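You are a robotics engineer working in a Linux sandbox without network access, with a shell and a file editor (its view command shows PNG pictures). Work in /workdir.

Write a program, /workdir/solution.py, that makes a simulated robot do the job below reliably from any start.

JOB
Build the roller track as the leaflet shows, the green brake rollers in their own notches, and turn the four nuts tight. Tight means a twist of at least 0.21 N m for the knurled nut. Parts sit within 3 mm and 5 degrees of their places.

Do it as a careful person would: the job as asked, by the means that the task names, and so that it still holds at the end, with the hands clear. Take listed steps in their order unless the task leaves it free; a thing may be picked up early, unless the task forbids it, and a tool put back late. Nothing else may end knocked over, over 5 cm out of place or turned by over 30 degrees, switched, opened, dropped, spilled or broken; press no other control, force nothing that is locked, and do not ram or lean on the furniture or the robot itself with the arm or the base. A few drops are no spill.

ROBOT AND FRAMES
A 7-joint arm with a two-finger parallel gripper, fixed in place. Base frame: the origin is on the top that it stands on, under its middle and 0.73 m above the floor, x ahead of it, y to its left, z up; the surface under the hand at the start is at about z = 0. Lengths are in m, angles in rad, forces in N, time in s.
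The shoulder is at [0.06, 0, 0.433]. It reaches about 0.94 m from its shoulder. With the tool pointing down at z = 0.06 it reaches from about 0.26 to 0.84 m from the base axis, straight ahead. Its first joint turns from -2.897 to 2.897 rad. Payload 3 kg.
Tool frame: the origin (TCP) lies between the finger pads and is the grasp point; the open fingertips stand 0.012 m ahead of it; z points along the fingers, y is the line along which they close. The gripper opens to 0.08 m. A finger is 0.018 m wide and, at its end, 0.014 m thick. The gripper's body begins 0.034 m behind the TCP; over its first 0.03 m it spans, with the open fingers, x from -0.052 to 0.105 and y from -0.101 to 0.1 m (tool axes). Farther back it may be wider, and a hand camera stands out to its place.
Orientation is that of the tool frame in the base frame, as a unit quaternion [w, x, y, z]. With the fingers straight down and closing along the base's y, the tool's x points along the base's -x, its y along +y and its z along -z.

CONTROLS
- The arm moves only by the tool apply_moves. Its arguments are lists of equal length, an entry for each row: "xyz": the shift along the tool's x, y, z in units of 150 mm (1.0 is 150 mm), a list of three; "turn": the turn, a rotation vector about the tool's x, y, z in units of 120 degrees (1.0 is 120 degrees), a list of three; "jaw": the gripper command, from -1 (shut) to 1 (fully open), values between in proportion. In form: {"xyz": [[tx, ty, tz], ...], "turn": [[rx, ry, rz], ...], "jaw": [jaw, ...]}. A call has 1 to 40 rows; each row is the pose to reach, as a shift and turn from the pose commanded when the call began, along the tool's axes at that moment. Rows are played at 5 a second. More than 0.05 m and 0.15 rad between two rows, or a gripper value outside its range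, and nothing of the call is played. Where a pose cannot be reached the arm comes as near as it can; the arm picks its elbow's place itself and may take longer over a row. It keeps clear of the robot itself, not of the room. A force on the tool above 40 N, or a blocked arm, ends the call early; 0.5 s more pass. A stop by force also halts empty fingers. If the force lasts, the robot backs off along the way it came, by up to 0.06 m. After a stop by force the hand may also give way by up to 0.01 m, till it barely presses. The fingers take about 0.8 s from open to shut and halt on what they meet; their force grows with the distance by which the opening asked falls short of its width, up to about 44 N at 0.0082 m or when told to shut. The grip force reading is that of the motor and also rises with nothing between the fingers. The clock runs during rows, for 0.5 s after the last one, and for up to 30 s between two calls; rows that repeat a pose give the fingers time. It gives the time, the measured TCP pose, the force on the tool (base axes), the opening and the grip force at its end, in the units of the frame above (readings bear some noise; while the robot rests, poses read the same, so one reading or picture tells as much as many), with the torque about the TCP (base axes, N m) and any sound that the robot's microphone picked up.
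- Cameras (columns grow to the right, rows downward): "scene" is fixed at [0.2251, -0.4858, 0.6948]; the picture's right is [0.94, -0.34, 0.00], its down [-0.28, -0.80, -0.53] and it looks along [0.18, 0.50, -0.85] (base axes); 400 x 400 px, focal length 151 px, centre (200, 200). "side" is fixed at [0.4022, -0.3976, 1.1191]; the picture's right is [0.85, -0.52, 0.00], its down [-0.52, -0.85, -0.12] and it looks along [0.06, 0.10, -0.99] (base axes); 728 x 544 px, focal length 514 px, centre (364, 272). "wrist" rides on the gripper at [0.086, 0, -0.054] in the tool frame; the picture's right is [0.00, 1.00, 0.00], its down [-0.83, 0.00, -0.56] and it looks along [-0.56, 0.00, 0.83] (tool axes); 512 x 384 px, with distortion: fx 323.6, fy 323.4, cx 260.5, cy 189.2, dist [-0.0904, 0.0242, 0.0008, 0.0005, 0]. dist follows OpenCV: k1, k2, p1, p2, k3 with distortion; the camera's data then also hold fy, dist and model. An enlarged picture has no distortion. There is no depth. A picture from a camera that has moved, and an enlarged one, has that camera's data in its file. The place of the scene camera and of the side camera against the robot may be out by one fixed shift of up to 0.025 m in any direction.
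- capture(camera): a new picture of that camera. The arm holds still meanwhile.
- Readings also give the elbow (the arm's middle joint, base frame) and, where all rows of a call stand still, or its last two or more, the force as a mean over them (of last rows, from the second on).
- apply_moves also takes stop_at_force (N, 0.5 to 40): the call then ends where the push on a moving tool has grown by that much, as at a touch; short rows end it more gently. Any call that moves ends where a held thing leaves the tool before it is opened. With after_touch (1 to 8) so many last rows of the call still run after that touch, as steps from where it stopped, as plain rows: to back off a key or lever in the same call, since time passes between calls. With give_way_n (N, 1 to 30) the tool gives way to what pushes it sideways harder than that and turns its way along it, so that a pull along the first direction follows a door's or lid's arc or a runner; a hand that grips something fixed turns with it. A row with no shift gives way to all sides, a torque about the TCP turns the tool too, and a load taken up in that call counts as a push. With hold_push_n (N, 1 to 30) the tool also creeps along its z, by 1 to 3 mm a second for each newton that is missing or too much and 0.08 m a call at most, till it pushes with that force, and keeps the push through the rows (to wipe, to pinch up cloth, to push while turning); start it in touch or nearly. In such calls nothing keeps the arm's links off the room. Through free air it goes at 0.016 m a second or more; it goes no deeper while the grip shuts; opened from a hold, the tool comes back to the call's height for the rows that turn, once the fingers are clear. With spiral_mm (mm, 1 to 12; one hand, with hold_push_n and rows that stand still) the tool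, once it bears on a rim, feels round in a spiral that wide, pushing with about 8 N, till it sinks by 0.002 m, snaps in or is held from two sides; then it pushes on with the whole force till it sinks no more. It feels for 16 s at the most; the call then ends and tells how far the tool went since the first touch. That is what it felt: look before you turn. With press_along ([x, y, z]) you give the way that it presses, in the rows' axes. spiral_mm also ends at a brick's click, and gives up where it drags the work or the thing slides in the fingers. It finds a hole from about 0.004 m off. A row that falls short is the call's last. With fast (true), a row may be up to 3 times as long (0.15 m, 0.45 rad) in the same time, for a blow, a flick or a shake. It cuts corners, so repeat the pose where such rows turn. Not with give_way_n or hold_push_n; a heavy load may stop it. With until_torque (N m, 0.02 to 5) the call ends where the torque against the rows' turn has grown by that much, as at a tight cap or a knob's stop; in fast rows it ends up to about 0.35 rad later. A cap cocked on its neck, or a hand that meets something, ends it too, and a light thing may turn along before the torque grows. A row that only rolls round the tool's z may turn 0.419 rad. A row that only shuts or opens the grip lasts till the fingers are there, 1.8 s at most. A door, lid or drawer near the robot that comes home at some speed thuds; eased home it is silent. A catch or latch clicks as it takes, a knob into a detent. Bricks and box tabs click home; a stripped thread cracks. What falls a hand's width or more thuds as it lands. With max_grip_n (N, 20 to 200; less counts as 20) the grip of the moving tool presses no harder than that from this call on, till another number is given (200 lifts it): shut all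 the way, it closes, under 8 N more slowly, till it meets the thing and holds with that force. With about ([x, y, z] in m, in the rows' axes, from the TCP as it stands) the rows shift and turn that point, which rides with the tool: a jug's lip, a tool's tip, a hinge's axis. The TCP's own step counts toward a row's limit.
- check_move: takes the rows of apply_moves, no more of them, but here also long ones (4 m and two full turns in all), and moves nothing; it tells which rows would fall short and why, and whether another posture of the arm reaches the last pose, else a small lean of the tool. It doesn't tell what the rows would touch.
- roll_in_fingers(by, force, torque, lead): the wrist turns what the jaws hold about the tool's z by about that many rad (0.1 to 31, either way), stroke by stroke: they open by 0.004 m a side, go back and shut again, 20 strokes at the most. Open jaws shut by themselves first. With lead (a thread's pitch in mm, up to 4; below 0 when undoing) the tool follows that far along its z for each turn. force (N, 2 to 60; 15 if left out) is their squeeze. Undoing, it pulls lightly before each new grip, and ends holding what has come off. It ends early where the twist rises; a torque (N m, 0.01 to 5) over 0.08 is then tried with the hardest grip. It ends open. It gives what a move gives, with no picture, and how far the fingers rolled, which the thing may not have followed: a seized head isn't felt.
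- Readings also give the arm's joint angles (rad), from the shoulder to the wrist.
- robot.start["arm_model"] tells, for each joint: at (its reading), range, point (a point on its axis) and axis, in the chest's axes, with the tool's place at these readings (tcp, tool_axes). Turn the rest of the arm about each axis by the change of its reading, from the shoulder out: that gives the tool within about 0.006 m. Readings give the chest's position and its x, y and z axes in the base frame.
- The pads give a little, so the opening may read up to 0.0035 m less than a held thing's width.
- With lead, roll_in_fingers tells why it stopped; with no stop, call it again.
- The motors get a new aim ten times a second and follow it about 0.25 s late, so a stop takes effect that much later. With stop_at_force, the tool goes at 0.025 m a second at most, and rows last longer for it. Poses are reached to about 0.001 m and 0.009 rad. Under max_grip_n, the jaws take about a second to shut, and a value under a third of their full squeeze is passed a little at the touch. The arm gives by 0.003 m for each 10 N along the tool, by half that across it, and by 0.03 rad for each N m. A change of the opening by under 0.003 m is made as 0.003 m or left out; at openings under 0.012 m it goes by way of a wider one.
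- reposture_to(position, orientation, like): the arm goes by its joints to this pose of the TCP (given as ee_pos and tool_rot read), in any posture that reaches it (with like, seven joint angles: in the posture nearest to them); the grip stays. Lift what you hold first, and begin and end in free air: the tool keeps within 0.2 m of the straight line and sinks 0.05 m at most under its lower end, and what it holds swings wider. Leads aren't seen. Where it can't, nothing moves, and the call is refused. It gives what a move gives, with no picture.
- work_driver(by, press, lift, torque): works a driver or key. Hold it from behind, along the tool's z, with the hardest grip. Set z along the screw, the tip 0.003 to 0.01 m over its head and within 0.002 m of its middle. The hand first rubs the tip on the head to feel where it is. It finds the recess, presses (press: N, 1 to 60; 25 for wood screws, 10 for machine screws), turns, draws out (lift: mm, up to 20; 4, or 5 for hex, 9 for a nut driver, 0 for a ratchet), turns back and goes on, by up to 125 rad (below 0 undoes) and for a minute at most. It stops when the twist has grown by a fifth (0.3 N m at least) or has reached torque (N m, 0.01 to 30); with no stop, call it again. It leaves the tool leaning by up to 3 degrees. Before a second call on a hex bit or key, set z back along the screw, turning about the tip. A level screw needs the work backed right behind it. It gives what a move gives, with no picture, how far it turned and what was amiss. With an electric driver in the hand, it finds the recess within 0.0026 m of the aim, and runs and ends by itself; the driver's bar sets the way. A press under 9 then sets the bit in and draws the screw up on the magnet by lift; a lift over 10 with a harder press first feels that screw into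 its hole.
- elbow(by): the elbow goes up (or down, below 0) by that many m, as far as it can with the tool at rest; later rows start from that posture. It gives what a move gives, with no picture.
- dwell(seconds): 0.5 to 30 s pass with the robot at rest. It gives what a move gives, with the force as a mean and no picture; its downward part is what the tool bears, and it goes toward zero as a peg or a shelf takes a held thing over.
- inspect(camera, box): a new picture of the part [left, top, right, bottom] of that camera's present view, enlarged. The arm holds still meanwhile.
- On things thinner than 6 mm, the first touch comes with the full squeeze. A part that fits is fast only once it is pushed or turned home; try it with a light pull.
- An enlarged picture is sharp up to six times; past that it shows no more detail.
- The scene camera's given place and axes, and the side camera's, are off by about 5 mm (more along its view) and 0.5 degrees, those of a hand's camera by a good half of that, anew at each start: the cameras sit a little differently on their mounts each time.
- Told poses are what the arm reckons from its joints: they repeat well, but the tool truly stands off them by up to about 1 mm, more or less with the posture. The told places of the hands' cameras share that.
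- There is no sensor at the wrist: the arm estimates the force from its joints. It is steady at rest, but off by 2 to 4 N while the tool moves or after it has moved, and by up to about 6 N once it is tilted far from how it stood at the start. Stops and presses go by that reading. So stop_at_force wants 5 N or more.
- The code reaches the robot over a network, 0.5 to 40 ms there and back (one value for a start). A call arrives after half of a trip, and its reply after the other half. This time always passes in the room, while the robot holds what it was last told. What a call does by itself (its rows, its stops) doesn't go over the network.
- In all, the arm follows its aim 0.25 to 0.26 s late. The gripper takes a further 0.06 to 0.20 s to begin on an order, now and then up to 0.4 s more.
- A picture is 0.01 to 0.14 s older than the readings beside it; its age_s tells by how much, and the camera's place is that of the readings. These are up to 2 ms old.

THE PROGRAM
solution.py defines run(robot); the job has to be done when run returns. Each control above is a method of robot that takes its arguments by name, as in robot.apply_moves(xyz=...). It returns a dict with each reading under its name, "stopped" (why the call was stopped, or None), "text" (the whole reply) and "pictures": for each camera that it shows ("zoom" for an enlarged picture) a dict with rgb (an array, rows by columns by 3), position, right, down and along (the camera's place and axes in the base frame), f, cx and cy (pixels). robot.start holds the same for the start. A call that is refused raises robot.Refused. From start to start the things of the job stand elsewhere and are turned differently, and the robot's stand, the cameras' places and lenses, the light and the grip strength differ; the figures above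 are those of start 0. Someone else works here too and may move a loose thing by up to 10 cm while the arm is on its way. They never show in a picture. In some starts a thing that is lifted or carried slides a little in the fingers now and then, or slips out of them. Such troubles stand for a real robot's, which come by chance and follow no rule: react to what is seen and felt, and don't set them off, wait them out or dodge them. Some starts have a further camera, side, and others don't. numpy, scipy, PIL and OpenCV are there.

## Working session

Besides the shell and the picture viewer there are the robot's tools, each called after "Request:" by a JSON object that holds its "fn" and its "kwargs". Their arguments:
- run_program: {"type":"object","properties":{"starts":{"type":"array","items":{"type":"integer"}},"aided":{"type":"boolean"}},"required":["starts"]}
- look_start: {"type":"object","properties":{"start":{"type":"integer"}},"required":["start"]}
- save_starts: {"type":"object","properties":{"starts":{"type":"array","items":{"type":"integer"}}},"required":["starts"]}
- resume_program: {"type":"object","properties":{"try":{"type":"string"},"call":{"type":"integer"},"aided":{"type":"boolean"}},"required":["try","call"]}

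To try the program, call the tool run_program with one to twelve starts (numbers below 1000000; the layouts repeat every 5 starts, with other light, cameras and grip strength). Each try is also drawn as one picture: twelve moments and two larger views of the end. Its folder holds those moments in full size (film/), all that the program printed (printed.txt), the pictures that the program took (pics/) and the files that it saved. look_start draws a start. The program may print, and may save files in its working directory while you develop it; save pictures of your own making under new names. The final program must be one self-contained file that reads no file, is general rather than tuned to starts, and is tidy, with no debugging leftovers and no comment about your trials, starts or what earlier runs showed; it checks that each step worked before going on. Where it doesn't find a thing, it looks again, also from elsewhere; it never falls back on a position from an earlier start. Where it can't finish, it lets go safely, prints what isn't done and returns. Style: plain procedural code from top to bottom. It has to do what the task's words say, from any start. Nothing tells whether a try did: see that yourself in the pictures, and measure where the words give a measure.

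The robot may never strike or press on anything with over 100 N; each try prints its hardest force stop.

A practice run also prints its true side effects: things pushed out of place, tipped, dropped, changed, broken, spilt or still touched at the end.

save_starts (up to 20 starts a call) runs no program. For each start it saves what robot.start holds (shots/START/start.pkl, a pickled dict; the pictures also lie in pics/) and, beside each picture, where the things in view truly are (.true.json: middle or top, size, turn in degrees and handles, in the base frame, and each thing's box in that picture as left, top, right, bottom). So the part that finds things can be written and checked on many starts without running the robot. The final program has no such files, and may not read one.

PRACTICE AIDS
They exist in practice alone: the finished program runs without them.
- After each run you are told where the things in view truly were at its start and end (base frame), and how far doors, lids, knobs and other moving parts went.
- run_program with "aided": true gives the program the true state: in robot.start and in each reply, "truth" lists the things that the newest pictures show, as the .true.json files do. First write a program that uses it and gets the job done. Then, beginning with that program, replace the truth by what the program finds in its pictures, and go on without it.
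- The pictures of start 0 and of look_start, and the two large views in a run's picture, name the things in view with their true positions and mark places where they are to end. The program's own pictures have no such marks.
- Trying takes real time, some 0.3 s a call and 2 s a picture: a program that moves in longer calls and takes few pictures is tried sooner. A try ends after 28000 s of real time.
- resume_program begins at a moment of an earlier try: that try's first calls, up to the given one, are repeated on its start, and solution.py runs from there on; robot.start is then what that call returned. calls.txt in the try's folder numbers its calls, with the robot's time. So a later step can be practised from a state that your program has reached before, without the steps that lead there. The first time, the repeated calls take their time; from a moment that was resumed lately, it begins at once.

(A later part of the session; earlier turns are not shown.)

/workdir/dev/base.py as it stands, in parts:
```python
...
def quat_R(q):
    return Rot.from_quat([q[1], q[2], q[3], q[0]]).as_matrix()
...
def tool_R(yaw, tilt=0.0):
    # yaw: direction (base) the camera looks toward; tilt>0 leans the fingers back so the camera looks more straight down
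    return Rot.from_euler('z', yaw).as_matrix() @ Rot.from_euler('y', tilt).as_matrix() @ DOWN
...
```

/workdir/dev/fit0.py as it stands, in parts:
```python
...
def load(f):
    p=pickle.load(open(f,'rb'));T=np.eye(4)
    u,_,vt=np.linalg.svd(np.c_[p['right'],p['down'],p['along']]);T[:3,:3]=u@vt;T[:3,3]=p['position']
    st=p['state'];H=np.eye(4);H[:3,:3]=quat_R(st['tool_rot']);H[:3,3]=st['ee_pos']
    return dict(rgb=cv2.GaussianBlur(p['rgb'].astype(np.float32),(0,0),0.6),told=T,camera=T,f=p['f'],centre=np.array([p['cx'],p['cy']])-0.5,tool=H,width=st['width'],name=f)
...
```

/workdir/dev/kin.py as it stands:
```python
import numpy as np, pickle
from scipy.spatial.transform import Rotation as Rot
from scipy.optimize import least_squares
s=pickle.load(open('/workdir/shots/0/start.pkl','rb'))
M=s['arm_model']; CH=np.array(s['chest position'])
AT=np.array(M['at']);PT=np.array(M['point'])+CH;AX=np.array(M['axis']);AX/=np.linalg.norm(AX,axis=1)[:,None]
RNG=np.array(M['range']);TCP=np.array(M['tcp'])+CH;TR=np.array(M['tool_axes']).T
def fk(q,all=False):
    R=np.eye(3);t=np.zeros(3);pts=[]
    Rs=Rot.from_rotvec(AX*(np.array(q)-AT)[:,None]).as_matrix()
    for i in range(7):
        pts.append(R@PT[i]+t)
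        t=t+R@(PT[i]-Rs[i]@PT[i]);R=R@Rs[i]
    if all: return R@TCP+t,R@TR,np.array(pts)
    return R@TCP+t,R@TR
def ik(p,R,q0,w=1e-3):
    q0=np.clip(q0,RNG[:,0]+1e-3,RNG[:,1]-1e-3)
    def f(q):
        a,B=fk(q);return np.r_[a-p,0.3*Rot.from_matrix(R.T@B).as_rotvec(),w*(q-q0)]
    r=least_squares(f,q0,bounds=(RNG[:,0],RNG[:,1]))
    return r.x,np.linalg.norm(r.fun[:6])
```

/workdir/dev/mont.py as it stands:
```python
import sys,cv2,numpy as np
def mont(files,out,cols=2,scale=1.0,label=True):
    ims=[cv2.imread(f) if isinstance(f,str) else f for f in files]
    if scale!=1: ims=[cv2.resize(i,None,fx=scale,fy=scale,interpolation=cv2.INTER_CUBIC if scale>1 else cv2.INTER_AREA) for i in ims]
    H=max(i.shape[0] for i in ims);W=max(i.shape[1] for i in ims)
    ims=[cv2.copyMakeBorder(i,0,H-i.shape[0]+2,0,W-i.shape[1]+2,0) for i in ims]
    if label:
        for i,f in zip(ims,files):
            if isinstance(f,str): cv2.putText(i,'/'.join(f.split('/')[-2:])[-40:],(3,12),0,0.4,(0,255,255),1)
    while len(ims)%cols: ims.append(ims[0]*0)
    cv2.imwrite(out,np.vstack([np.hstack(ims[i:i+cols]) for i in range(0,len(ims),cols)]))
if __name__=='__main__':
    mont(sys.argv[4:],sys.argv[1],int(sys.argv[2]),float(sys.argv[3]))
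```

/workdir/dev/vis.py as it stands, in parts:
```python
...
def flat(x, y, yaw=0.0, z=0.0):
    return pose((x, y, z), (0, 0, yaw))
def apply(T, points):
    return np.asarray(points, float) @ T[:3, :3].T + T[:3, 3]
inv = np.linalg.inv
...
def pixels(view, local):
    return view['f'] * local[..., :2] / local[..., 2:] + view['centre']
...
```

Request:
{"fn": "run_program", "kwargs": {"starts": [1,2,3,4,5], "aided": true}}

```text
start 1: the program ran to its end; ended at 33 s after 32 calls; force stops 0; side effects: none; picture: runs/013_start1/film.png
truly, at the start (base frame, m): steel roller middle [0.213, -0.208, 0.026], turned 0.0 degrees; steel roller middle [0.783, -0.208, 0.026], turned 0.0 degrees; steel roller middle [0.121, -0.208, 0.026], turned 0.0 degrees; green brake roller middle [0.829, -0.208, 0.026], turned 0.0 degrees; steel roller middle [0.737, -0.208, 0.026], turned 0.0 degrees; steel roller middle [0.075, -0.208, 0.026], turned 0.0 degrees; green brake roller middle [0.875, -0.208, 0.026], turned 0.0 degrees; steel roller middle [0.167, -0.208, 0.026], turned 0.0 degrees; end stop middle [-0.045, -0.25, 0.038], turned 0.0 degrees; guide rail middle [0.377, -0.415, 0.009], turned 1.0 degrees; guide rail middle [0.644, -0.357, 0.009], turned 5.0 degrees; knurled nut middle [0.155, -0.348, 0.009], turned -115.0 degrees; knurled nut middle [0.067, -0.37, 0.009], turned -63.0 degrees; knurled nut middle [0.021, -0.286, 0.009], turned -83.0 degrees; knurled nut middle [-0.002, -0.151, 0.009], turned -66.0 degrees; track leaflet middle [0.419, 0.027, 0.133], turned -5.0 degrees
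truly, at the end (base frame, m): steel roller middle [0.213, -0.208, 0.026], turned 0.0 degrees; steel roller middle [0.783, -0.208, 0.026], turned 0.0 degrees; steel roller middle [0.121, -0.208, 0.026], turned 0.0 degrees; green brake roller middle [0.829, -0.208, 0.026], turned 0.0 degrees; steel roller middle [0.737, -0.208, 0.026], turned 0.0 degrees; steel roller middle [0.075, -0.208, 0.026], turned 0.0 degrees; green brake roller middle [0.875, -0.208, 0.026], turned 0.0 degrees; steel roller middle [0.167, -0.208, 0.026], turned 0.0 degrees; end stop middle [-0.045, -0.25, 0.038], turned 0.0 degrees; guide rail middle [0.377, -0.415, 0.009], turned 1.0 degrees; guide rail middle [0.644, -0.357, 0.009], turned 5.0 degrees; knurled nut middle [0.155, -0.348, 0.009], turned -115.0 degrees; knurled nut middle [0.067, -0.37, 0.009], turned -63.0 degrees; knurled nut middle [0.021, -0.286, 0.009], turned -83.0 degrees; knurled nut middle [-0.002, -0.151, 0.009], turned -66.0 degrees; red lead middle [1.016, -0.223, 0.003]
R1 short [-0.084  0.015  0.069] [-0.   -0.14  0.  ] [-0.789, -0.344, -0.988, 3.033, -1.021, 0.298, -2.358]
E1 short [-0.028  0.131  0.047] [-0.   -0.14  0.  ] [-0.799, -0.342, -0.997, 3.035, -1.028, 0.293, -2.368]
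N1 short [-0.075  0.066  0.091] [-0.   -0.14  0.  ] [-0.799, -0.342, -0.997, 3.035, -1.028, 0.293, -2.368]

start 2: the program ran to its end; ended at 34 s after 32 calls; force stops 0; side effects: none; picture: runs/013_start2/film.png
truly, at the start (base frame, m): steel roller middle [0.213, -0.208, 0.026], turned 0.0 degrees; steel roller middle [0.783, -0.208, 0.026], turned 0.0 degrees; steel roller middle [0.121, -0.208, 0.026], turned 0.0 degrees; green brake roller middle [0.829, -0.208, 0.026], turned 0.0 degrees; steel roller middle [0.737, -0.208, 0.026], turned 0.0 degrees; steel roller middle [0.075, -0.208, 0.026], turned 0.0 degrees; green brake roller middle [0.875, -0.208, 0.026], turned 0.0 degrees; steel roller middle [0.167, -0.208, 0.026], turned 0.0 degrees; end stop middle [-0.045, -0.25, 0.038], turned 0.0 degrees; guide rail middle [0.256, -0.392, 0.009], turned 13.0 degrees; guide rail middle [0.726, -0.342, 0.009], turned -2.0 degrees; knurled nut middle [0.018, -0.32, 0.009], turned -85.0 degrees; knurled nut middle [0.015, -0.374, 0.009], turned -110.0 degrees; knurled nut middle [0.015, -0.255, 0.009], turned -73.0 degrees; knurled nut middle [0.011, -0.156, 0.009], turned -111.0 degrees; track leaflet middle [0.572, 0.057, 0.133], turned -5.0 degrees
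truly, at the end (base frame, m): steel roller middle [0.213, -0.208, 0.026], turned 0.0 degrees; steel roller middle [0.783, -0.208, 0.026], turned 0.0 degrees; steel roller middle [0.121, -0.208, 0.026], turned 0.0 degrees; green brake roller middle [0.829, -0.208, 0.026], turned 0.0 degrees; steel roller middle [0.737, -0.208, 0.026], turned 0.0 degrees; steel roller middle [0.075, -0.208, 0.026], turned 0.0 degrees; green brake roller middle [0.875, -0.208, 0.026], turned 0.0 degrees; steel roller middle [0.167, -0.208, 0.026], turned 0.0 degrees; end stop middle [-0.045, -0.25, 0.038], turned 0.0 degrees; guide rail middle [0.256, -0.392, 0.009], turned 13.0 degrees; guide rail middle [0.726, -0.342, 0.009], turned -2.0 degrees; knurled nut middle [0.018, -0.32, 0.009], turned -85.0 degrees; knurled nut middle [0.015, -0.374, 0.009], turned -110.0 degrees; knurled nut middle [0.015, -0.255, 0.009], turned -73.0 degrees; knurled nut middle [0.011, -0.156, 0.009], turned -111.0 degrees; red lead middle [1.016, -0.223, 0.003]
R1 short [-0.085  0.013  0.067] [ 0.   -0.15 -0.  ] [-0.81, -0.326, -0.965, 3.033, -1.021, 0.281, -2.354]
E1 short [-0.027  0.127  0.046] [ 0.   -0.14 -0.  ] [-0.813, -0.325, -0.984, 3.033, -1.016, 0.286, -2.381]
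N1 short [-0.074  0.061  0.09 ] [ 0.01 -0.14 -0.  ] [-0.813, -0.325, -0.984, 3.033, -1.016, 0.288, -2.381]

start 3: the program ran to its end; ended at 34 s after 32 calls; force stops 0; side effects: none; picture: runs/013_start3/film.png
truly, at the start (base frame, m): steel roller middle [0.213, -0.208, 0.026], turned 0.0 degrees; steel roller middle [0.783, -0.208, 0.026], turned 0.0 degrees; steel roller middle [0.121, -0.208, 0.026], turned 0.0 degrees; green brake roller middle [0.829, -0.208, 0.026], turned 0.0 degrees; steel roller middle [0.737, -0.208, 0.026], turned 0.0 degrees; steel roller middle [0.075, -0.208, 0.026], turned 0.0 degrees; green brake roller middle [0.875, -0.208, 0.026], turned 0.0 degrees; steel roller middle [0.167, -0.208, 0.026], turned 0.0 degrees; end stop middle [-0.045, -0.25, 0.038], turned 0.0 degrees; guide rail middle [0.254, -0.381, 0.009], turned 9.0 degrees; guide rail middle [0.689, -0.389, 0.009], turned 13.0 degrees; knurled nut middle [0.02, -0.406, 0.009], turned -85.0 degrees; knurled nut middle [-0.005, -0.29, 0.009], turned -92.0 degrees; knurled nut middle [0.023, -0.207, 0.009], turned -111.0 degrees; knurled nut middle [0.009, -0.142, 0.009], turned -52.0 degrees; track leaflet middle [0.399, 0.074, 0.133], turned 8.0 degrees
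truly, at the end (base frame, m): steel roller middle [0.213, -0.208, 0.026], turned 0.0 degrees; steel roller middle [0.783, -0.208, 0.026], turned 0.0 degrees; steel roller middle [0.121, -0.208, 0.026], turned 0.0 degrees; green brake roller middle [0.829, -0.208, 0.026], turned 0.0 degrees; steel roller middle [0.737, -0.208, 0.026], turned 0.0 degrees; steel roller middle [0.075, -0.208, 0.026], turned 0.0 degrees; green brake roller middle [0.875, -0.208, 0.026], turned 0.0 degrees; steel roller middle [0.167, -0.208, 0.026], turned 0.0 degrees; end stop middle [-0.045, -0.25, 0.038], turned 0.0 degrees; guide rail middle [0.254, -0.381, 0.009], turned 9.0 degrees; guide rail middle [0.689, -0.389, 0.009], turned 13.0 degrees; knurled nut middle [0.02, -0.406, 0.009], turned -85.0 degrees; knurled nut middle [-0.005, -0.29, 0.009], turned -92.0 degrees; knurled nut middle [0.023, -0.207, 0.009], turned -111.0 degrees; knurled nut middle [0.009, -0.142, 0.009], turned -52.0 degrees; red lead middle [1.016, -0.223, 0.003]
R1 short [-0.084  0.014  0.068] [-0.   -0.15 -0.01] [-0.808, -0.333, -0.972, 3.035, -1.03, 0.284, -2.347]
E1 short [-0.027  0.129  0.047] [-0.   -0.14 -0.  ] [-0.806, -0.333, -0.986, 3.033, -1.018, 0.291, -2.372]
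N1 short [-0.074  0.064  0.091] [-0.   -0.14 -0.  ] [-0.806, -0.333, -0.984, 3.033, -1.018, 0.291, -2.37]
G2 short [-0.002 -0.001  0.002] [-0.  0. -0.] [-0.347, 0.677, -0.164, 1.651, -0.408, 0.675, -1.733]

start 4: the program ran to its end; ended at 37 s after 32 calls; force stops 0; side effects: none; picture: runs/013_start4/film.png
truly, at the start (base frame, m): steel roller middle [0.213, -0.208, 0.026], turned 0.0 degrees; steel roller middle [0.783, -0.208, 0.026], turned 0.0 degrees; steel roller middle [0.121, -0.208, 0.026], turned 0.0 degrees; green brake roller middle [0.829, -0.208, 0.026], turned 0.0 degrees; steel roller middle [0.737, -0.208, 0.026], turned 0.0 degrees; steel roller middle [0.075, -0.208, 0.026], turned 0.0 degrees; green brake roller middle [0.875, -0.208, 0.026], turned 0.0 degrees; steel roller middle [0.167, -0.208, 0.026], turned 0.0 degrees; end stop middle [-0.045, -0.25, 0.038], turned 0.0 degrees; guide rail middle [0.321, -0.403, 0.009], turned 2.0 degrees; guide rail middle [0.726, -0.335, 0.009], turned 4.0 degrees; knurled nut middle [0.011, -0.324, 0.009], turned -121.0 degrees; knurled nut middle [0.101, -0.341, 0.009], turned -99.0 degrees; knurled nut middle [0.024, -0.266, 0.009], turned -79.0 degrees; knurled nut middle [0.008, -0.17, 0.009], turned -89.0 degrees; track leaflet middle [0.53, 0.041, 0.133], turned -9.0 degrees
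truly, at the end (base frame, m): steel roller middle [0.213, -0.208, 0.026], turned 0.0 degrees; steel roller middle [0.783, -0.208, 0.026], turned 0.0 degrees; steel roller middle [0.121, -0.208, 0.026], turned 0.0 degrees; green brake roller middle [0.829, -0.208, 0.026], turned 0.0 degrees; steel roller middle [0.737, -0.208, 0.026], turned 0.0 degrees; steel roller middle [0.075, -0.208, 0.026], turned 0.0 degrees; green brake roller middle [0.875, -0.208, 0.026], turned 0.0 degrees; steel roller middle [0.167, -0.208, 0.026], turned 0.0 degrees; end stop middle [-0.045, -0.25, 0.038], turned 0.0 degrees; guide rail middle [0.321, -0.403, 0.009], turned 2.0 degrees; guide rail middle [0.726, -0.335, 0.009], turned 4.0 degrees; knurled nut middle [0.011, -0.324, 0.009], turned -121.0 degrees; knurled nut middle [0.101, -0.341, 0.009], turned -99.0 degrees; knurled nut middle [0.024, -0.266, 0.009], turned -79.0 degrees; knurled nut middle [0.008, -0.17, 0.009], turned -89.0 degrees; red lead middle [1.016, -0.223, 0.003]
R1 short [-0.084  0.015  0.069] [-0.   -0.14 -0.  ] [-0.796, -0.342, -0.979, 3.033, -1.016, 0.297, -2.358]
E1 short [-0.028  0.128  0.047] [-0.   -0.13 -0.  ] [-0.796, -0.339, -0.997, 3.032, -1.009, 0.304, -2.382]
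N1 short [-0.074  0.064  0.091] [-0.   -0.13 -0.  ] [-0.796, -0.339, -0.995, 3.032, -1.009, 0.304, -2.382]

start 5: the program ran to its end; ended at 35 s after 32 calls; force stops 0; side effects: none; picture: runs/013_start5/film.png
truly, at the start (base frame, m): steel roller middle [0.213, -0.208, 0.026], turned 0.0 degrees; steel roller middle [0.783, -0.208, 0.026], turned 0.0 degrees; steel roller middle [0.121, -0.208, 0.026], turned 0.0 degrees; green brake roller middle [0.829, -0.208, 0.026], turned 0.0 degrees; steel roller middle [0.737, -0.208, 0.026], turned 0.0 degrees; steel roller middle [0.075, -0.208, 0.026], turned 0.0 degrees; green brake roller middle [0.875, -0.208, 0.026], turned 0.0 degrees; steel roller middle [0.167, -0.208, 0.026], turned 0.0 degrees; end stop middle [-0.045, -0.25, 0.038], turned 0.0 degrees; guide rail middle [0.331, -0.405, 0.009], turned 6.0 degrees; guide rail middle [0.637, -0.343, 0.009], turned -1.0 degrees; knurled nut middle [-0.02, -0.379, 0.009], turned -91.0 degrees; knurled nut middle [0.08, -0.354, 0.009], turned -57.0 degrees; knurled nut middle [0.024, -0.289, 0.009], turned -117.0 degrees; knurled nut middle [0.006, -0.226, 0.009], turned -89.0 degrees
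truly, at the end (base frame, m): steel roller middle [0.213, -0.208, 0.026], turned 0.0 degrees; steel roller middle [0.783, -0.208, 0.026], turned 0.0 degrees; steel roller middle [0.121, -0.208, 0.026], turned 0.0 degrees; green brake roller middle [0.829, -0.208, 0.026], turned 0.0 degrees; steel roller middle [0.737, -0.208, 0.026], turned 0.0 degrees; steel roller middle [0.075, -0.208, 0.026], turned 0.0 degrees; green brake roller middle [0.875, -0.208, 0.026], turned 0.0 degrees; steel roller middle [0.167, -0.208, 0.026], turned 0.0 degrees; end stop middle [-0.045, -0.25, 0.038], turned 0.0 degrees; guide rail middle [0.331, -0.405, 0.009], turned 6.0 degrees; guide rail middle [0.637, -0.343, 0.009], turned -1.0 degrees; knurled nut middle [-0.02, -0.379, 0.009], turned -91.0 degrees; knurled nut middle [0.08, -0.354, 0.009], turned -57.0 degrees; knurled nut middle [0.024, -0.289, 0.009], turned -117.0 degrees; knurled nut middle [0.006, -0.226, 0.009], turned -89.0 degrees; red lead middle [1.016, -0.223, 0.003]
R1 short [-0.083  0.014  0.068] [ 0.   -0.14 -0.  ] [-0.789, -0.337, -0.99, 3.033, -1.026, 0.298, -2.351]
E1 short [-0.027  0.131  0.045] [-0.   -0.14 -0.  ] [-0.789, -0.326, -0.998, 3.032, -1.028, 0.286, -2.36]
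N1 short [-0.074  0.066  0.089] [-0.   -0.14 -0.  ] [-0.791, -0.326, -0.998, 3.032, -1.028, 0.286, -2.36]
```

```bash
cd /workdir/dev; python3 - <<'E'
from kin import *
from base import tool_R
np.set_printoptions(precision=3,suppress=True,linewidth=170)
print(RNG.T);print(PT);print(TCP)
for tilt in (0.2,0,-.2,-.4):
  out=[]
  for r in (.14,.16,.18,.2,.22,.24,.26,.28,.3,.32,.34,.36):
    zs=[]
    for z in np.arange(0.0,.42,.02):
        q,e=ik(np.array([0.0,-r,z]),tool_R(np.pi/2,tilt),np.array([-1.57,.2,0,2.8,0,.3,-3.1]),w=1e-3)
        if e>5e-4: break
        zs.append(z)
    out.append((r,round(float(zs[-1]),2) if zs else None))
  print(tilt,out)
E
cd /workdir; python3 dev/mont.py v/a.png 3 1 runs/013_start1/{S1,S2,S3,L,C1,C4,C2,C3,G1}.png
```

```text
[[-2.862 -1.728 -2.862  0.105 -2.862 -0.576 -3.648]
 [ 2.862  1.728  2.862  3.037  2.862  3.124  2.077]]
[[ 0.06  -0.     0.433]
 [ 0.06  -0.     0.433]
 [-0.081 -0.015  0.716]
 [-0.007 -0.006  0.753]
 [ 0.345  0.034  0.584]
 [ 0.345  0.034  0.584]
 [ 0.432  0.044  0.477]]
[0.432 0.044 0.377]
0.2 [(0.14, None), (0.16, None), (0.18, None), (0.2, None), (0.22, None), (0.24, None), (0.26, None), (0.28, None), (0.3, None), (0.32, None), (0.34, None), (0.36, 0.4)]
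0 [(0.14, None), (0.16, None), (0.18, None), (0.2, None), (0.22, None), (0.24, 0.14), (0.26, 0.14), (0.28, 0.4), (0.3, 0.4), (0.32, 0.4), (0.34, 0.4), (0.36, 0.4)]
-0.2 [(0.14, 0.16), (0.16, 0.1), (0.18, 0.12), (0.2, 0.12), (0.22, 0.12), (0.24, 0.4), (0.26, 0.4), (0.28, 0.4), (0.3, 0.4), (0.32, 0.4), (0.34, 0.4), (0.36, 0.4)]
-0.4 [(0.14, 0.1), (0.16, 0.1), (0.18, 0.12), (0.2, 0.4), (0.22, 0.4), (0.24, 0.4), (0.26, 0.4), (0.28, 0.4), (0.3, 0.4), (0.32, 0.4), (0.34, 0.4), (0.36, 0.4)]
```

View /workdir/v/a.png

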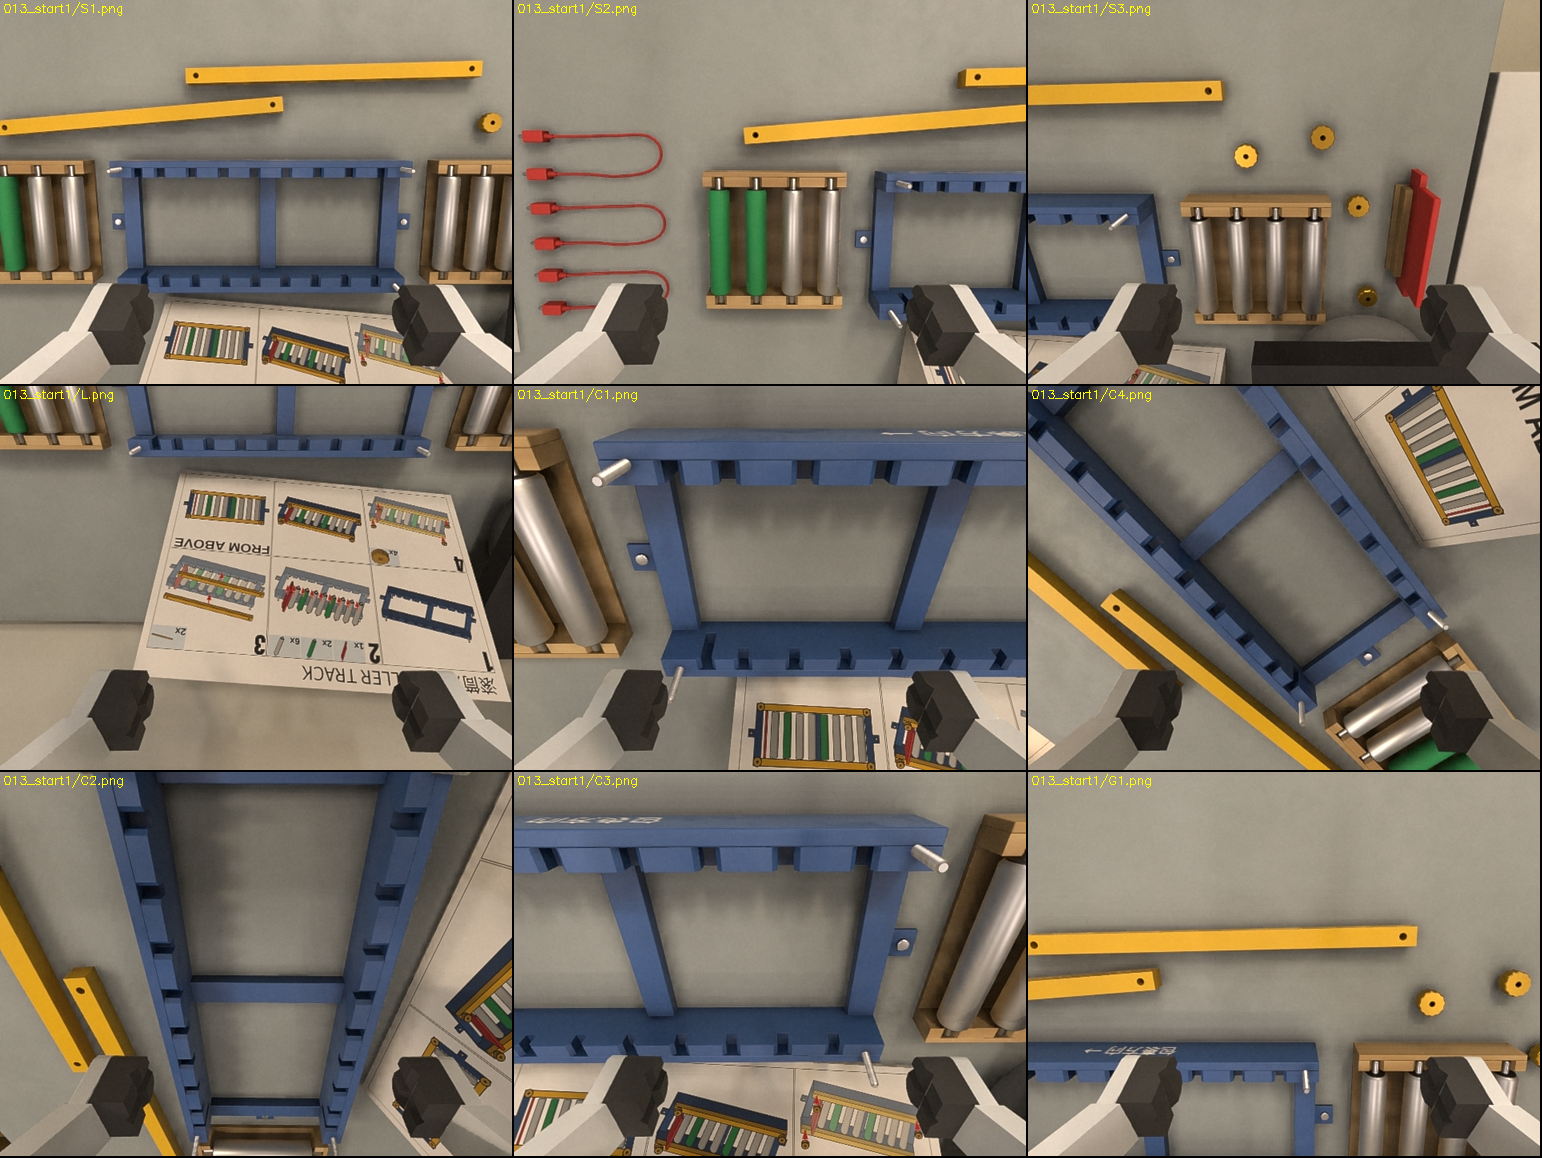

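```bash
cd /workdir/dev; cat t.py | head -20; python3 - <<'E'
from kin import *
from fit0 import *
from base import quat_R
_,_,P=fk([-0.789, -0.344, -0.988, 3.035, -1.021, 0.298, -2.358],True);print('dmin',np.linalg.norm(P[4]-P[0]),np.linalg.norm(P[6]-P[4]))
for s in range(0,20,3):
    d=pickle.load(open(f'/workdir/shots/{s}/start.pkl','rb'));p=d['pictures']['wrist'];R=quat_R(d['tool_rot'])
    print(s,R.T@(np.array(p['position'])-d['ee_pos']),R.T@p['along'],p['f'],p['cx'],p['cy'],p['rgb'].shape,d['pictures']['scene']['rgb'].shape,d['arm_model']['point'][0],d['chest position'])
for s in range(1,6):
    v=load(f'/workdir/runs/013_start{s}/S3.pkl');L=np.log(v['rgb']+6);g=np.median(L.reshape(-1,3),0)
    tr=pickle.load(open(v['name'],'rb'))['truth']
    out=[]
    for t in tr:
        if 'nut' in t['name'] or 'stop' in t['name']:
            u=pixels(v,apply(inv(v['camera']),t['centre'])).astype(int);c=L[u[1]-6:u[1]+7,u[0]-4:u[0]+5].reshape(-1,3)-g
            out.append(np.median(np.c_[c[:,0]-c[:,1],c[:,2]-c[:,1],c[:,1]],0).round(2))
    for P in [(.14,-.287,.03),(.144,-.208,.006),(.167,-.208,.039),(-.03,-.25,.025)]:
        u=pixels(v,apply(inv(v['camera']),P)).astype(int);c=L[u[1]-2:u[1]+3,u[0]-2:u[0]+3].reshape(-1,3)-g
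        out.append(np.median(np.c_[c[:,0]-c[:,1],c[:,2]-c[:,1],c[:,1]],0).round(2))
    print(s,np.exp(g).round(0),*out)
E
```

```text
from fit0 import *
from mont import mont
V=[load(f) for f in sorted(glob.glob('/workdir/runs/007_start0/v*.pkl'))]
names='L yi yo h cx0 cx1 ch mx0 mx1 tabx taby tabh'.split()
g=np.array([.2,.071,.091,.047,.176,.196,.013,-.02,.002,.215,.011,.004])
def model(g):
    L,yi,yo,h,c0,c1,ch,m0,m1,tx,ty,th=g
    S=[box((-L,L),(s*yi,s*yo),(0,h),0.0003) for s in(-1,1)]
    S+=[box((s*c0,s*c1),(-.075,.075),(0,ch),.0003) for s in(-1,1)]+[box((m0,m1),(-.075,.075),(0,ch),.0003)]
    S+=[box((s*.185,s*tx),(-ty,ty),(0,th),.0003) for s in(-1,1)]
    return S
x=np.r_[.4725,-.2028,0,0,np.zeros(6),g]
def jac(X,own,g):
    S=model(g);J=np.zeros((len(X),3,len(g)))
    for k in range(len(g)):
        d=g.copy();d[k]+=1e-4;S2=model(d)
        for i in range(len(S)):
            lo,hi=S[i].min(0),S[i].max(0);dl,dh=(S2[i].min(0)-lo)/1e-4,(S2[i].max(0)-hi)/1e-4
            w=(X[own==i]-lo)/(hi-lo);J[own==i,:,k]=dl*(1-w)+dh*w
    return J
dmin 0.2131269990778409 0.13858286329846115
0 [ 0.0872  0.0003 -0.0533] [-0.5619 -0.0014  0.8273] 323.6 260.5 189.2 (384, 512, 3) (400, 400, 3) [0.06, 0.0, 0.0] [-0.0, -0.0002, 0.4332]
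3 [ 0.0859  0.0007 -0.0538] [-0.5614  0.0013  0.8275] 323.6 260.5 189.2 (384, 512, 3) (400, 400, 3) [0.06, 0.0, 0.0] [0.0001, -0.0, 0.4329]
6 [ 0.0865 -0.0009 -0.0537] [-0.5627 -0.0017  0.8267] 323.6 260.5 189.2 (384, 512, 3) (400, 400, 3) [0.06, 0.0, 0.0] [0.0001, -0.0001, 0.4329]
9 [ 0.0861 -0.0006 -0.0538] [-0.5623  0.0003  0.827 ] 323.6 260.5 189.2 (384, 512, 3) (400, 400, 3) [0.06, 0.0, 0.0] [-0.0001, -0.0001, 0.4328]
12 [ 0.0859  0.0006 -0.0539] [-0.5623  0.0001  0.827 ] 323.6 260.5 189.2 (384, 512, 3) (400, 400, 3) [0.06, 0.0, 0.0] [0.0001, 0.0002, 0.433]
15 [ 0.0854  0.0008 -0.0537] [-0.5611  0.0018  0.8278] 323.6 260.5 189.2 (384, 512, 3) (400, 400, 3) [0.06, 0.0, 0.0] [0.0002, 0.0001, 0.433]
18 [ 0.0867 -0.0007 -0.0537] [-0.5616 -0.      0.8274] 323.6 260.5 189.2 (384, 512, 3) (400, 400, 3) [0.06, 0.0, 0.0] [0.0001, 0.0002, 0.4331]
1 [149. 139. 123.] [ 0.95 -0.16 -1.42] [ 0.16 -0.9   0.39] [ 0.26 -0.93 -0.09] [ 0.25 -0.85 -0.39] [ 0.17 -0.55 -0.66] [ 0.2  -0.33  0.01] [ 0.2  -0.28 -0.64] [ 0.02  0.01 -0.09] [ 0.18 -0.29 -0.73]
2 [108. 127. 129.] [ 1.01 -0.09 -1.32] [ 0.29 -0.93 -0.05] [ 0.28 -0.93 -0.01] [ 0.28 -0.92 -0.2 ] [ 0.27 -1.01 -0.77] [ 0.22 -0.32  0.03] [ 0.2  -0.25 -0.6 ] [0.03 0.02 0.01] [ 0.21 -0.33 -0.8 ]
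3 [136. 141. 136.] [ 1.03 -0.1  -1.27] [ 0.29 -0.99 -0.17] [ 0.3  -0.99 -0.22] [ 0.28 -1.01 -0.45] [ 0.26 -1.06 -0.94] [ 0.22 -0.34 -0.03] [ 0.19 -0.25 -0.47] [0.04 0.03 0.05] [ 0.22 -0.33 -0.71]
4 [115. 120. 112.] [ 1.04 -0.1  -1.31] [ 0.27 -0.94 -0.02] [ 0.28 -0.96 -0.11] [ 0.28 -0.98 -0.22] [ 0.27 -1.01 -0.69] [ 0.21 -0.34 -0.  ] [ 0.18 -0.27 -0.61] [0.02 0.02 0.05] [ 0.22 -0.35 -0.8 ]
5 [118. 122. 113.] [ 1.05 -0.12 -1.36] [ 0.26 -0.92  0.3 ] [ 0.29 -0.96 -0.13] [ 0.28 -0.94 -0.12] [ 0.29 -0.98 -0.25] [ 0.22 -0.34 -0.  ] [ 0.19 -0.25 -0.59] [0.03 0.03 0.1 ] [ 0.23 -0.34 -0.68]
```

```bash
cd /workdir/dev; python3 - <<'E'
from fit0 import *
v=load('/workdir/runs/013_start1/L.pkl')
def ground(v,u,z):
    d=v['camera'][:3,:3]@np.r_[(np.array(u)-v['centre'])/v['f'],1];c=v['camera'][:3,3];return c+d*(z-c[2])/d[2]
L=inv(flat(.419,.027,np.radians(-5)))
for u,z in [((181,87),0),((451,108),0),((133,283),.265)]: print(apply(L,ground(v,u,z)))
for s,(x,y,a) in enumerate([(.439,.022,-1),(.419,.027,-5),(.572,.057,-5),(.399,.074,8),(.53,.041,-9)]):
    for sx in(.288,.66):
        p=apply(inv(flat(x,y,np.radians(a))),[sx,-.124,.112]);print(s,p.round(3),(-.0965+.112*.193/.265-p[1]).round(3))
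E
cd /workdir; python3 dev/mont.py v/a.png 3 1 runs/013_start{2,3,4}/{S1,L,R3}.png
```

```text
[ 0.2052 -0.0865  0.    ]
[-0.2257 -0.0928  0.    ]
[0.2041 0.049  0.265 ]
0 [-0.148 -0.149  0.112] 0.134
0 [ 0.224 -0.142  0.112] 0.127
1 [-0.117 -0.162  0.112] 0.147
1 [ 0.253 -0.129  0.112] 0.114
2 [-0.267 -0.205  0.112] 0.19
2 [ 0.103 -0.173  0.112] 0.158
3 [-0.137 -0.181  0.112] 0.166
3 [ 0.231 -0.232  0.112] 0.217
4 [-0.213 -0.201  0.112] 0.186
4 [ 0.154 -0.143  0.112] 0.128
```

View /workdir/v/a.png

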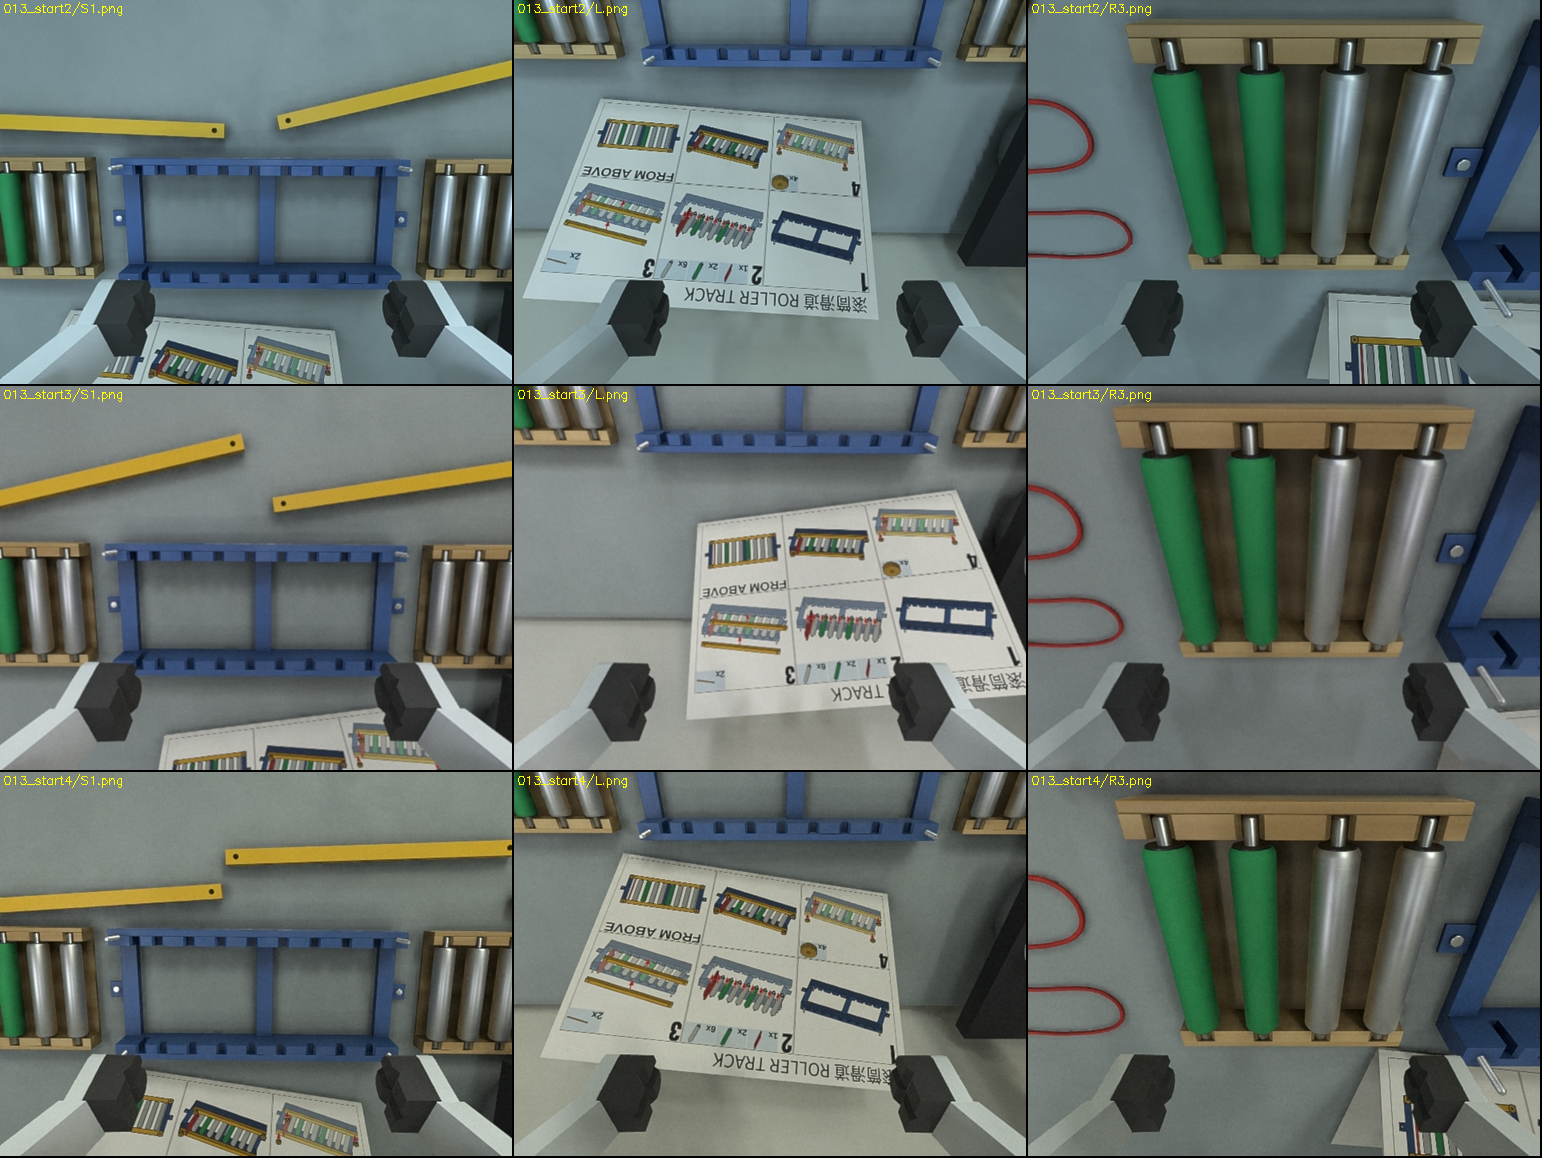

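```bash
cd /workdir
cat > dev/p1_geo.py <<'E'
"""Builds the roller track of the leaflet: rollers and end stop, then the rails, then the nuts.

Things are found by fitting simple solid models to the edges in the hand camera's pictures.
Poses are 4 x 4 matrices in the base frame; lengths are in m and angles in rad.
"""
import itertools

import cv2
import numpy as np
from scipy.spatial.transform import Rotation

inv = np.linalg.inv
norm = np.linalg.norm
QUARTER = np.pi / 2


# ---------------------------------------------------------------- geometry

def pose(place=(0, 0, 0), turn=(0, 0, 0)):
    T = np.eye(4)
    T[:3, :3] = Rotation.from_rotvec(turn).as_matrix()
    T[:3, 3] = place
    return T


def level(place, yaw=0.0):
    return pose(place, (0, 0, yaw))


def raised(T, height):
    return pose((0, 0, height)) @ T


def apply(T, points):
    return np.asarray(points, float) @ T[:3, :3].T + T[:3, 3]


def difference(A, B):
    """The shift and the turn that lead from A to B, in A's axes."""
    D = inv(A) @ B
    return D[:3, 3], Rotation.from_matrix(D[:3, :3]).as_rotvec()


def distance(A, B):
    return norm(A[:3, 3] - B[:3, 3])


def heading(T):
    return np.arctan2(T[1, 0], T[0, 0])


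def box(x, y, z, bevel=0.0):
    """The corners of a box with the given extents."""
    corners = np.array(list(itertools.product(x, y, z)), float)
    if not bevel:
        return corners
    inward = np.sign(corners.mean(0) - corners) * bevel
    return np.vstack([corners + inward * keep for keep in 1 - np.eye(3)])


def drum(rings, axis):
    """The corners of a round solid, given as (radius, place along the axis) pairs."""
    a = np.linspace(0, 2 * np.pi, 48, endpoint=False)
    corners = [np.c_[r * np.cos(a), r * np.sin(a), np.full(len(a), at)] for r, at in rings]
    return np.roll(np.vstack(corners), axis + 1, axis=1)


def blocks(T, solids):
    """Solids as obstacles: for each, the way into its axes and its extents there."""
    return [(inv(T), solid.min(0), solid.max(0)) for solid in solids]


# ---------------------------------------------------------------- the kit

# A part's origin is its middle, x runs along it and z is up. Its "tint" weighs the logarithms
# of red, green and blue so that the part scores higher than what lies round it.
SIDES = (-1, 1)
DARK = (-0.35, -0.35, -0.35)
WALL_TOP = 0.046
STUD_TOP = 0.0755
NOTCHES = 0.1337 - 0.04187 * np.arange(8)  # counted from the end stop's slot
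SLOT = 0.1637

FRAME = dict(
    name='frame', colour='blue', tint=(-1, 0, 1), size=(0.43, 0.19), rest=0.0, marks=[],
    solids=[box((-0.2, 0.2), (s * 0.07, s * 0.0918), (0, WALL_TOP), 0.0003) for s in SIDES]
    + [box(x, (-0.075, 0.075), (0, 0.013), 0.0003) for x in ((-0.2, -0.176), (-0.022, 0.002), (0.176, 0.2))]
    + [box((s * 0.185, s * 0.222), (-0.012, 0.012), (0, 0.0045), 0.0003) for s in SIDES])
E
python3 - <<'E'
import numpy as np
print(-159.4+41.87*np.arange(8))
E
sed -n 1,12p dev/e5.py | cut -c1-200; grep -o "check_move.*" dev/e5.py | head -3
```

```text
[-159.4  -117.53  -75.66  -33.79    8.08   49.95   91.82  133.69]
def run(robot):
    note(robot.start)
    go(robot, [S['p'][0], S['p'][1], 0.38], tool_R(0))
    go(robot, [0.45, -0.3, 0.3], tool_R(0))
    C = [0.4725, -0.2028]
    k = 0
    for x, y, d, yaw, tilt in [(0.62, -0.2, .22, 0, 0.5), (0.32, -0.2, .22, 0, 0.0), (0.62, -0.2, .24, np.pi / 2, 0.5), (0.32, -0.2, .24, np.pi / 2, 0.3), (0.47, -0.2, .36, np.pi / 2, 0), (0.6, -0.2, 
                               (0.47, -0.2, .36, np.pi / 2, 0.3), (0.47, -0.2, .36, 0, 0.3), (0.47, -0.2, .36, -np.pi / 2, 0.3), (0.6, -0.22, .27, -np.pi / 2, 0.3)]:
        p, R = look_pose([x, y, 0.04], d, yaw, tilt)
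        go(robot, p, R); r = note(robot.dwell(seconds=0.5)); print(k, p.round(3), brief(r))
        pic = robot.capture(camera='wrist')['pictures']['wrist']; save(f'c{k:02}', pic)
        save(f'v{k:02}_a', robot.inspect(camera='wrist', box=[0, 0, 512, 384])['pictures']['zoom'])
```

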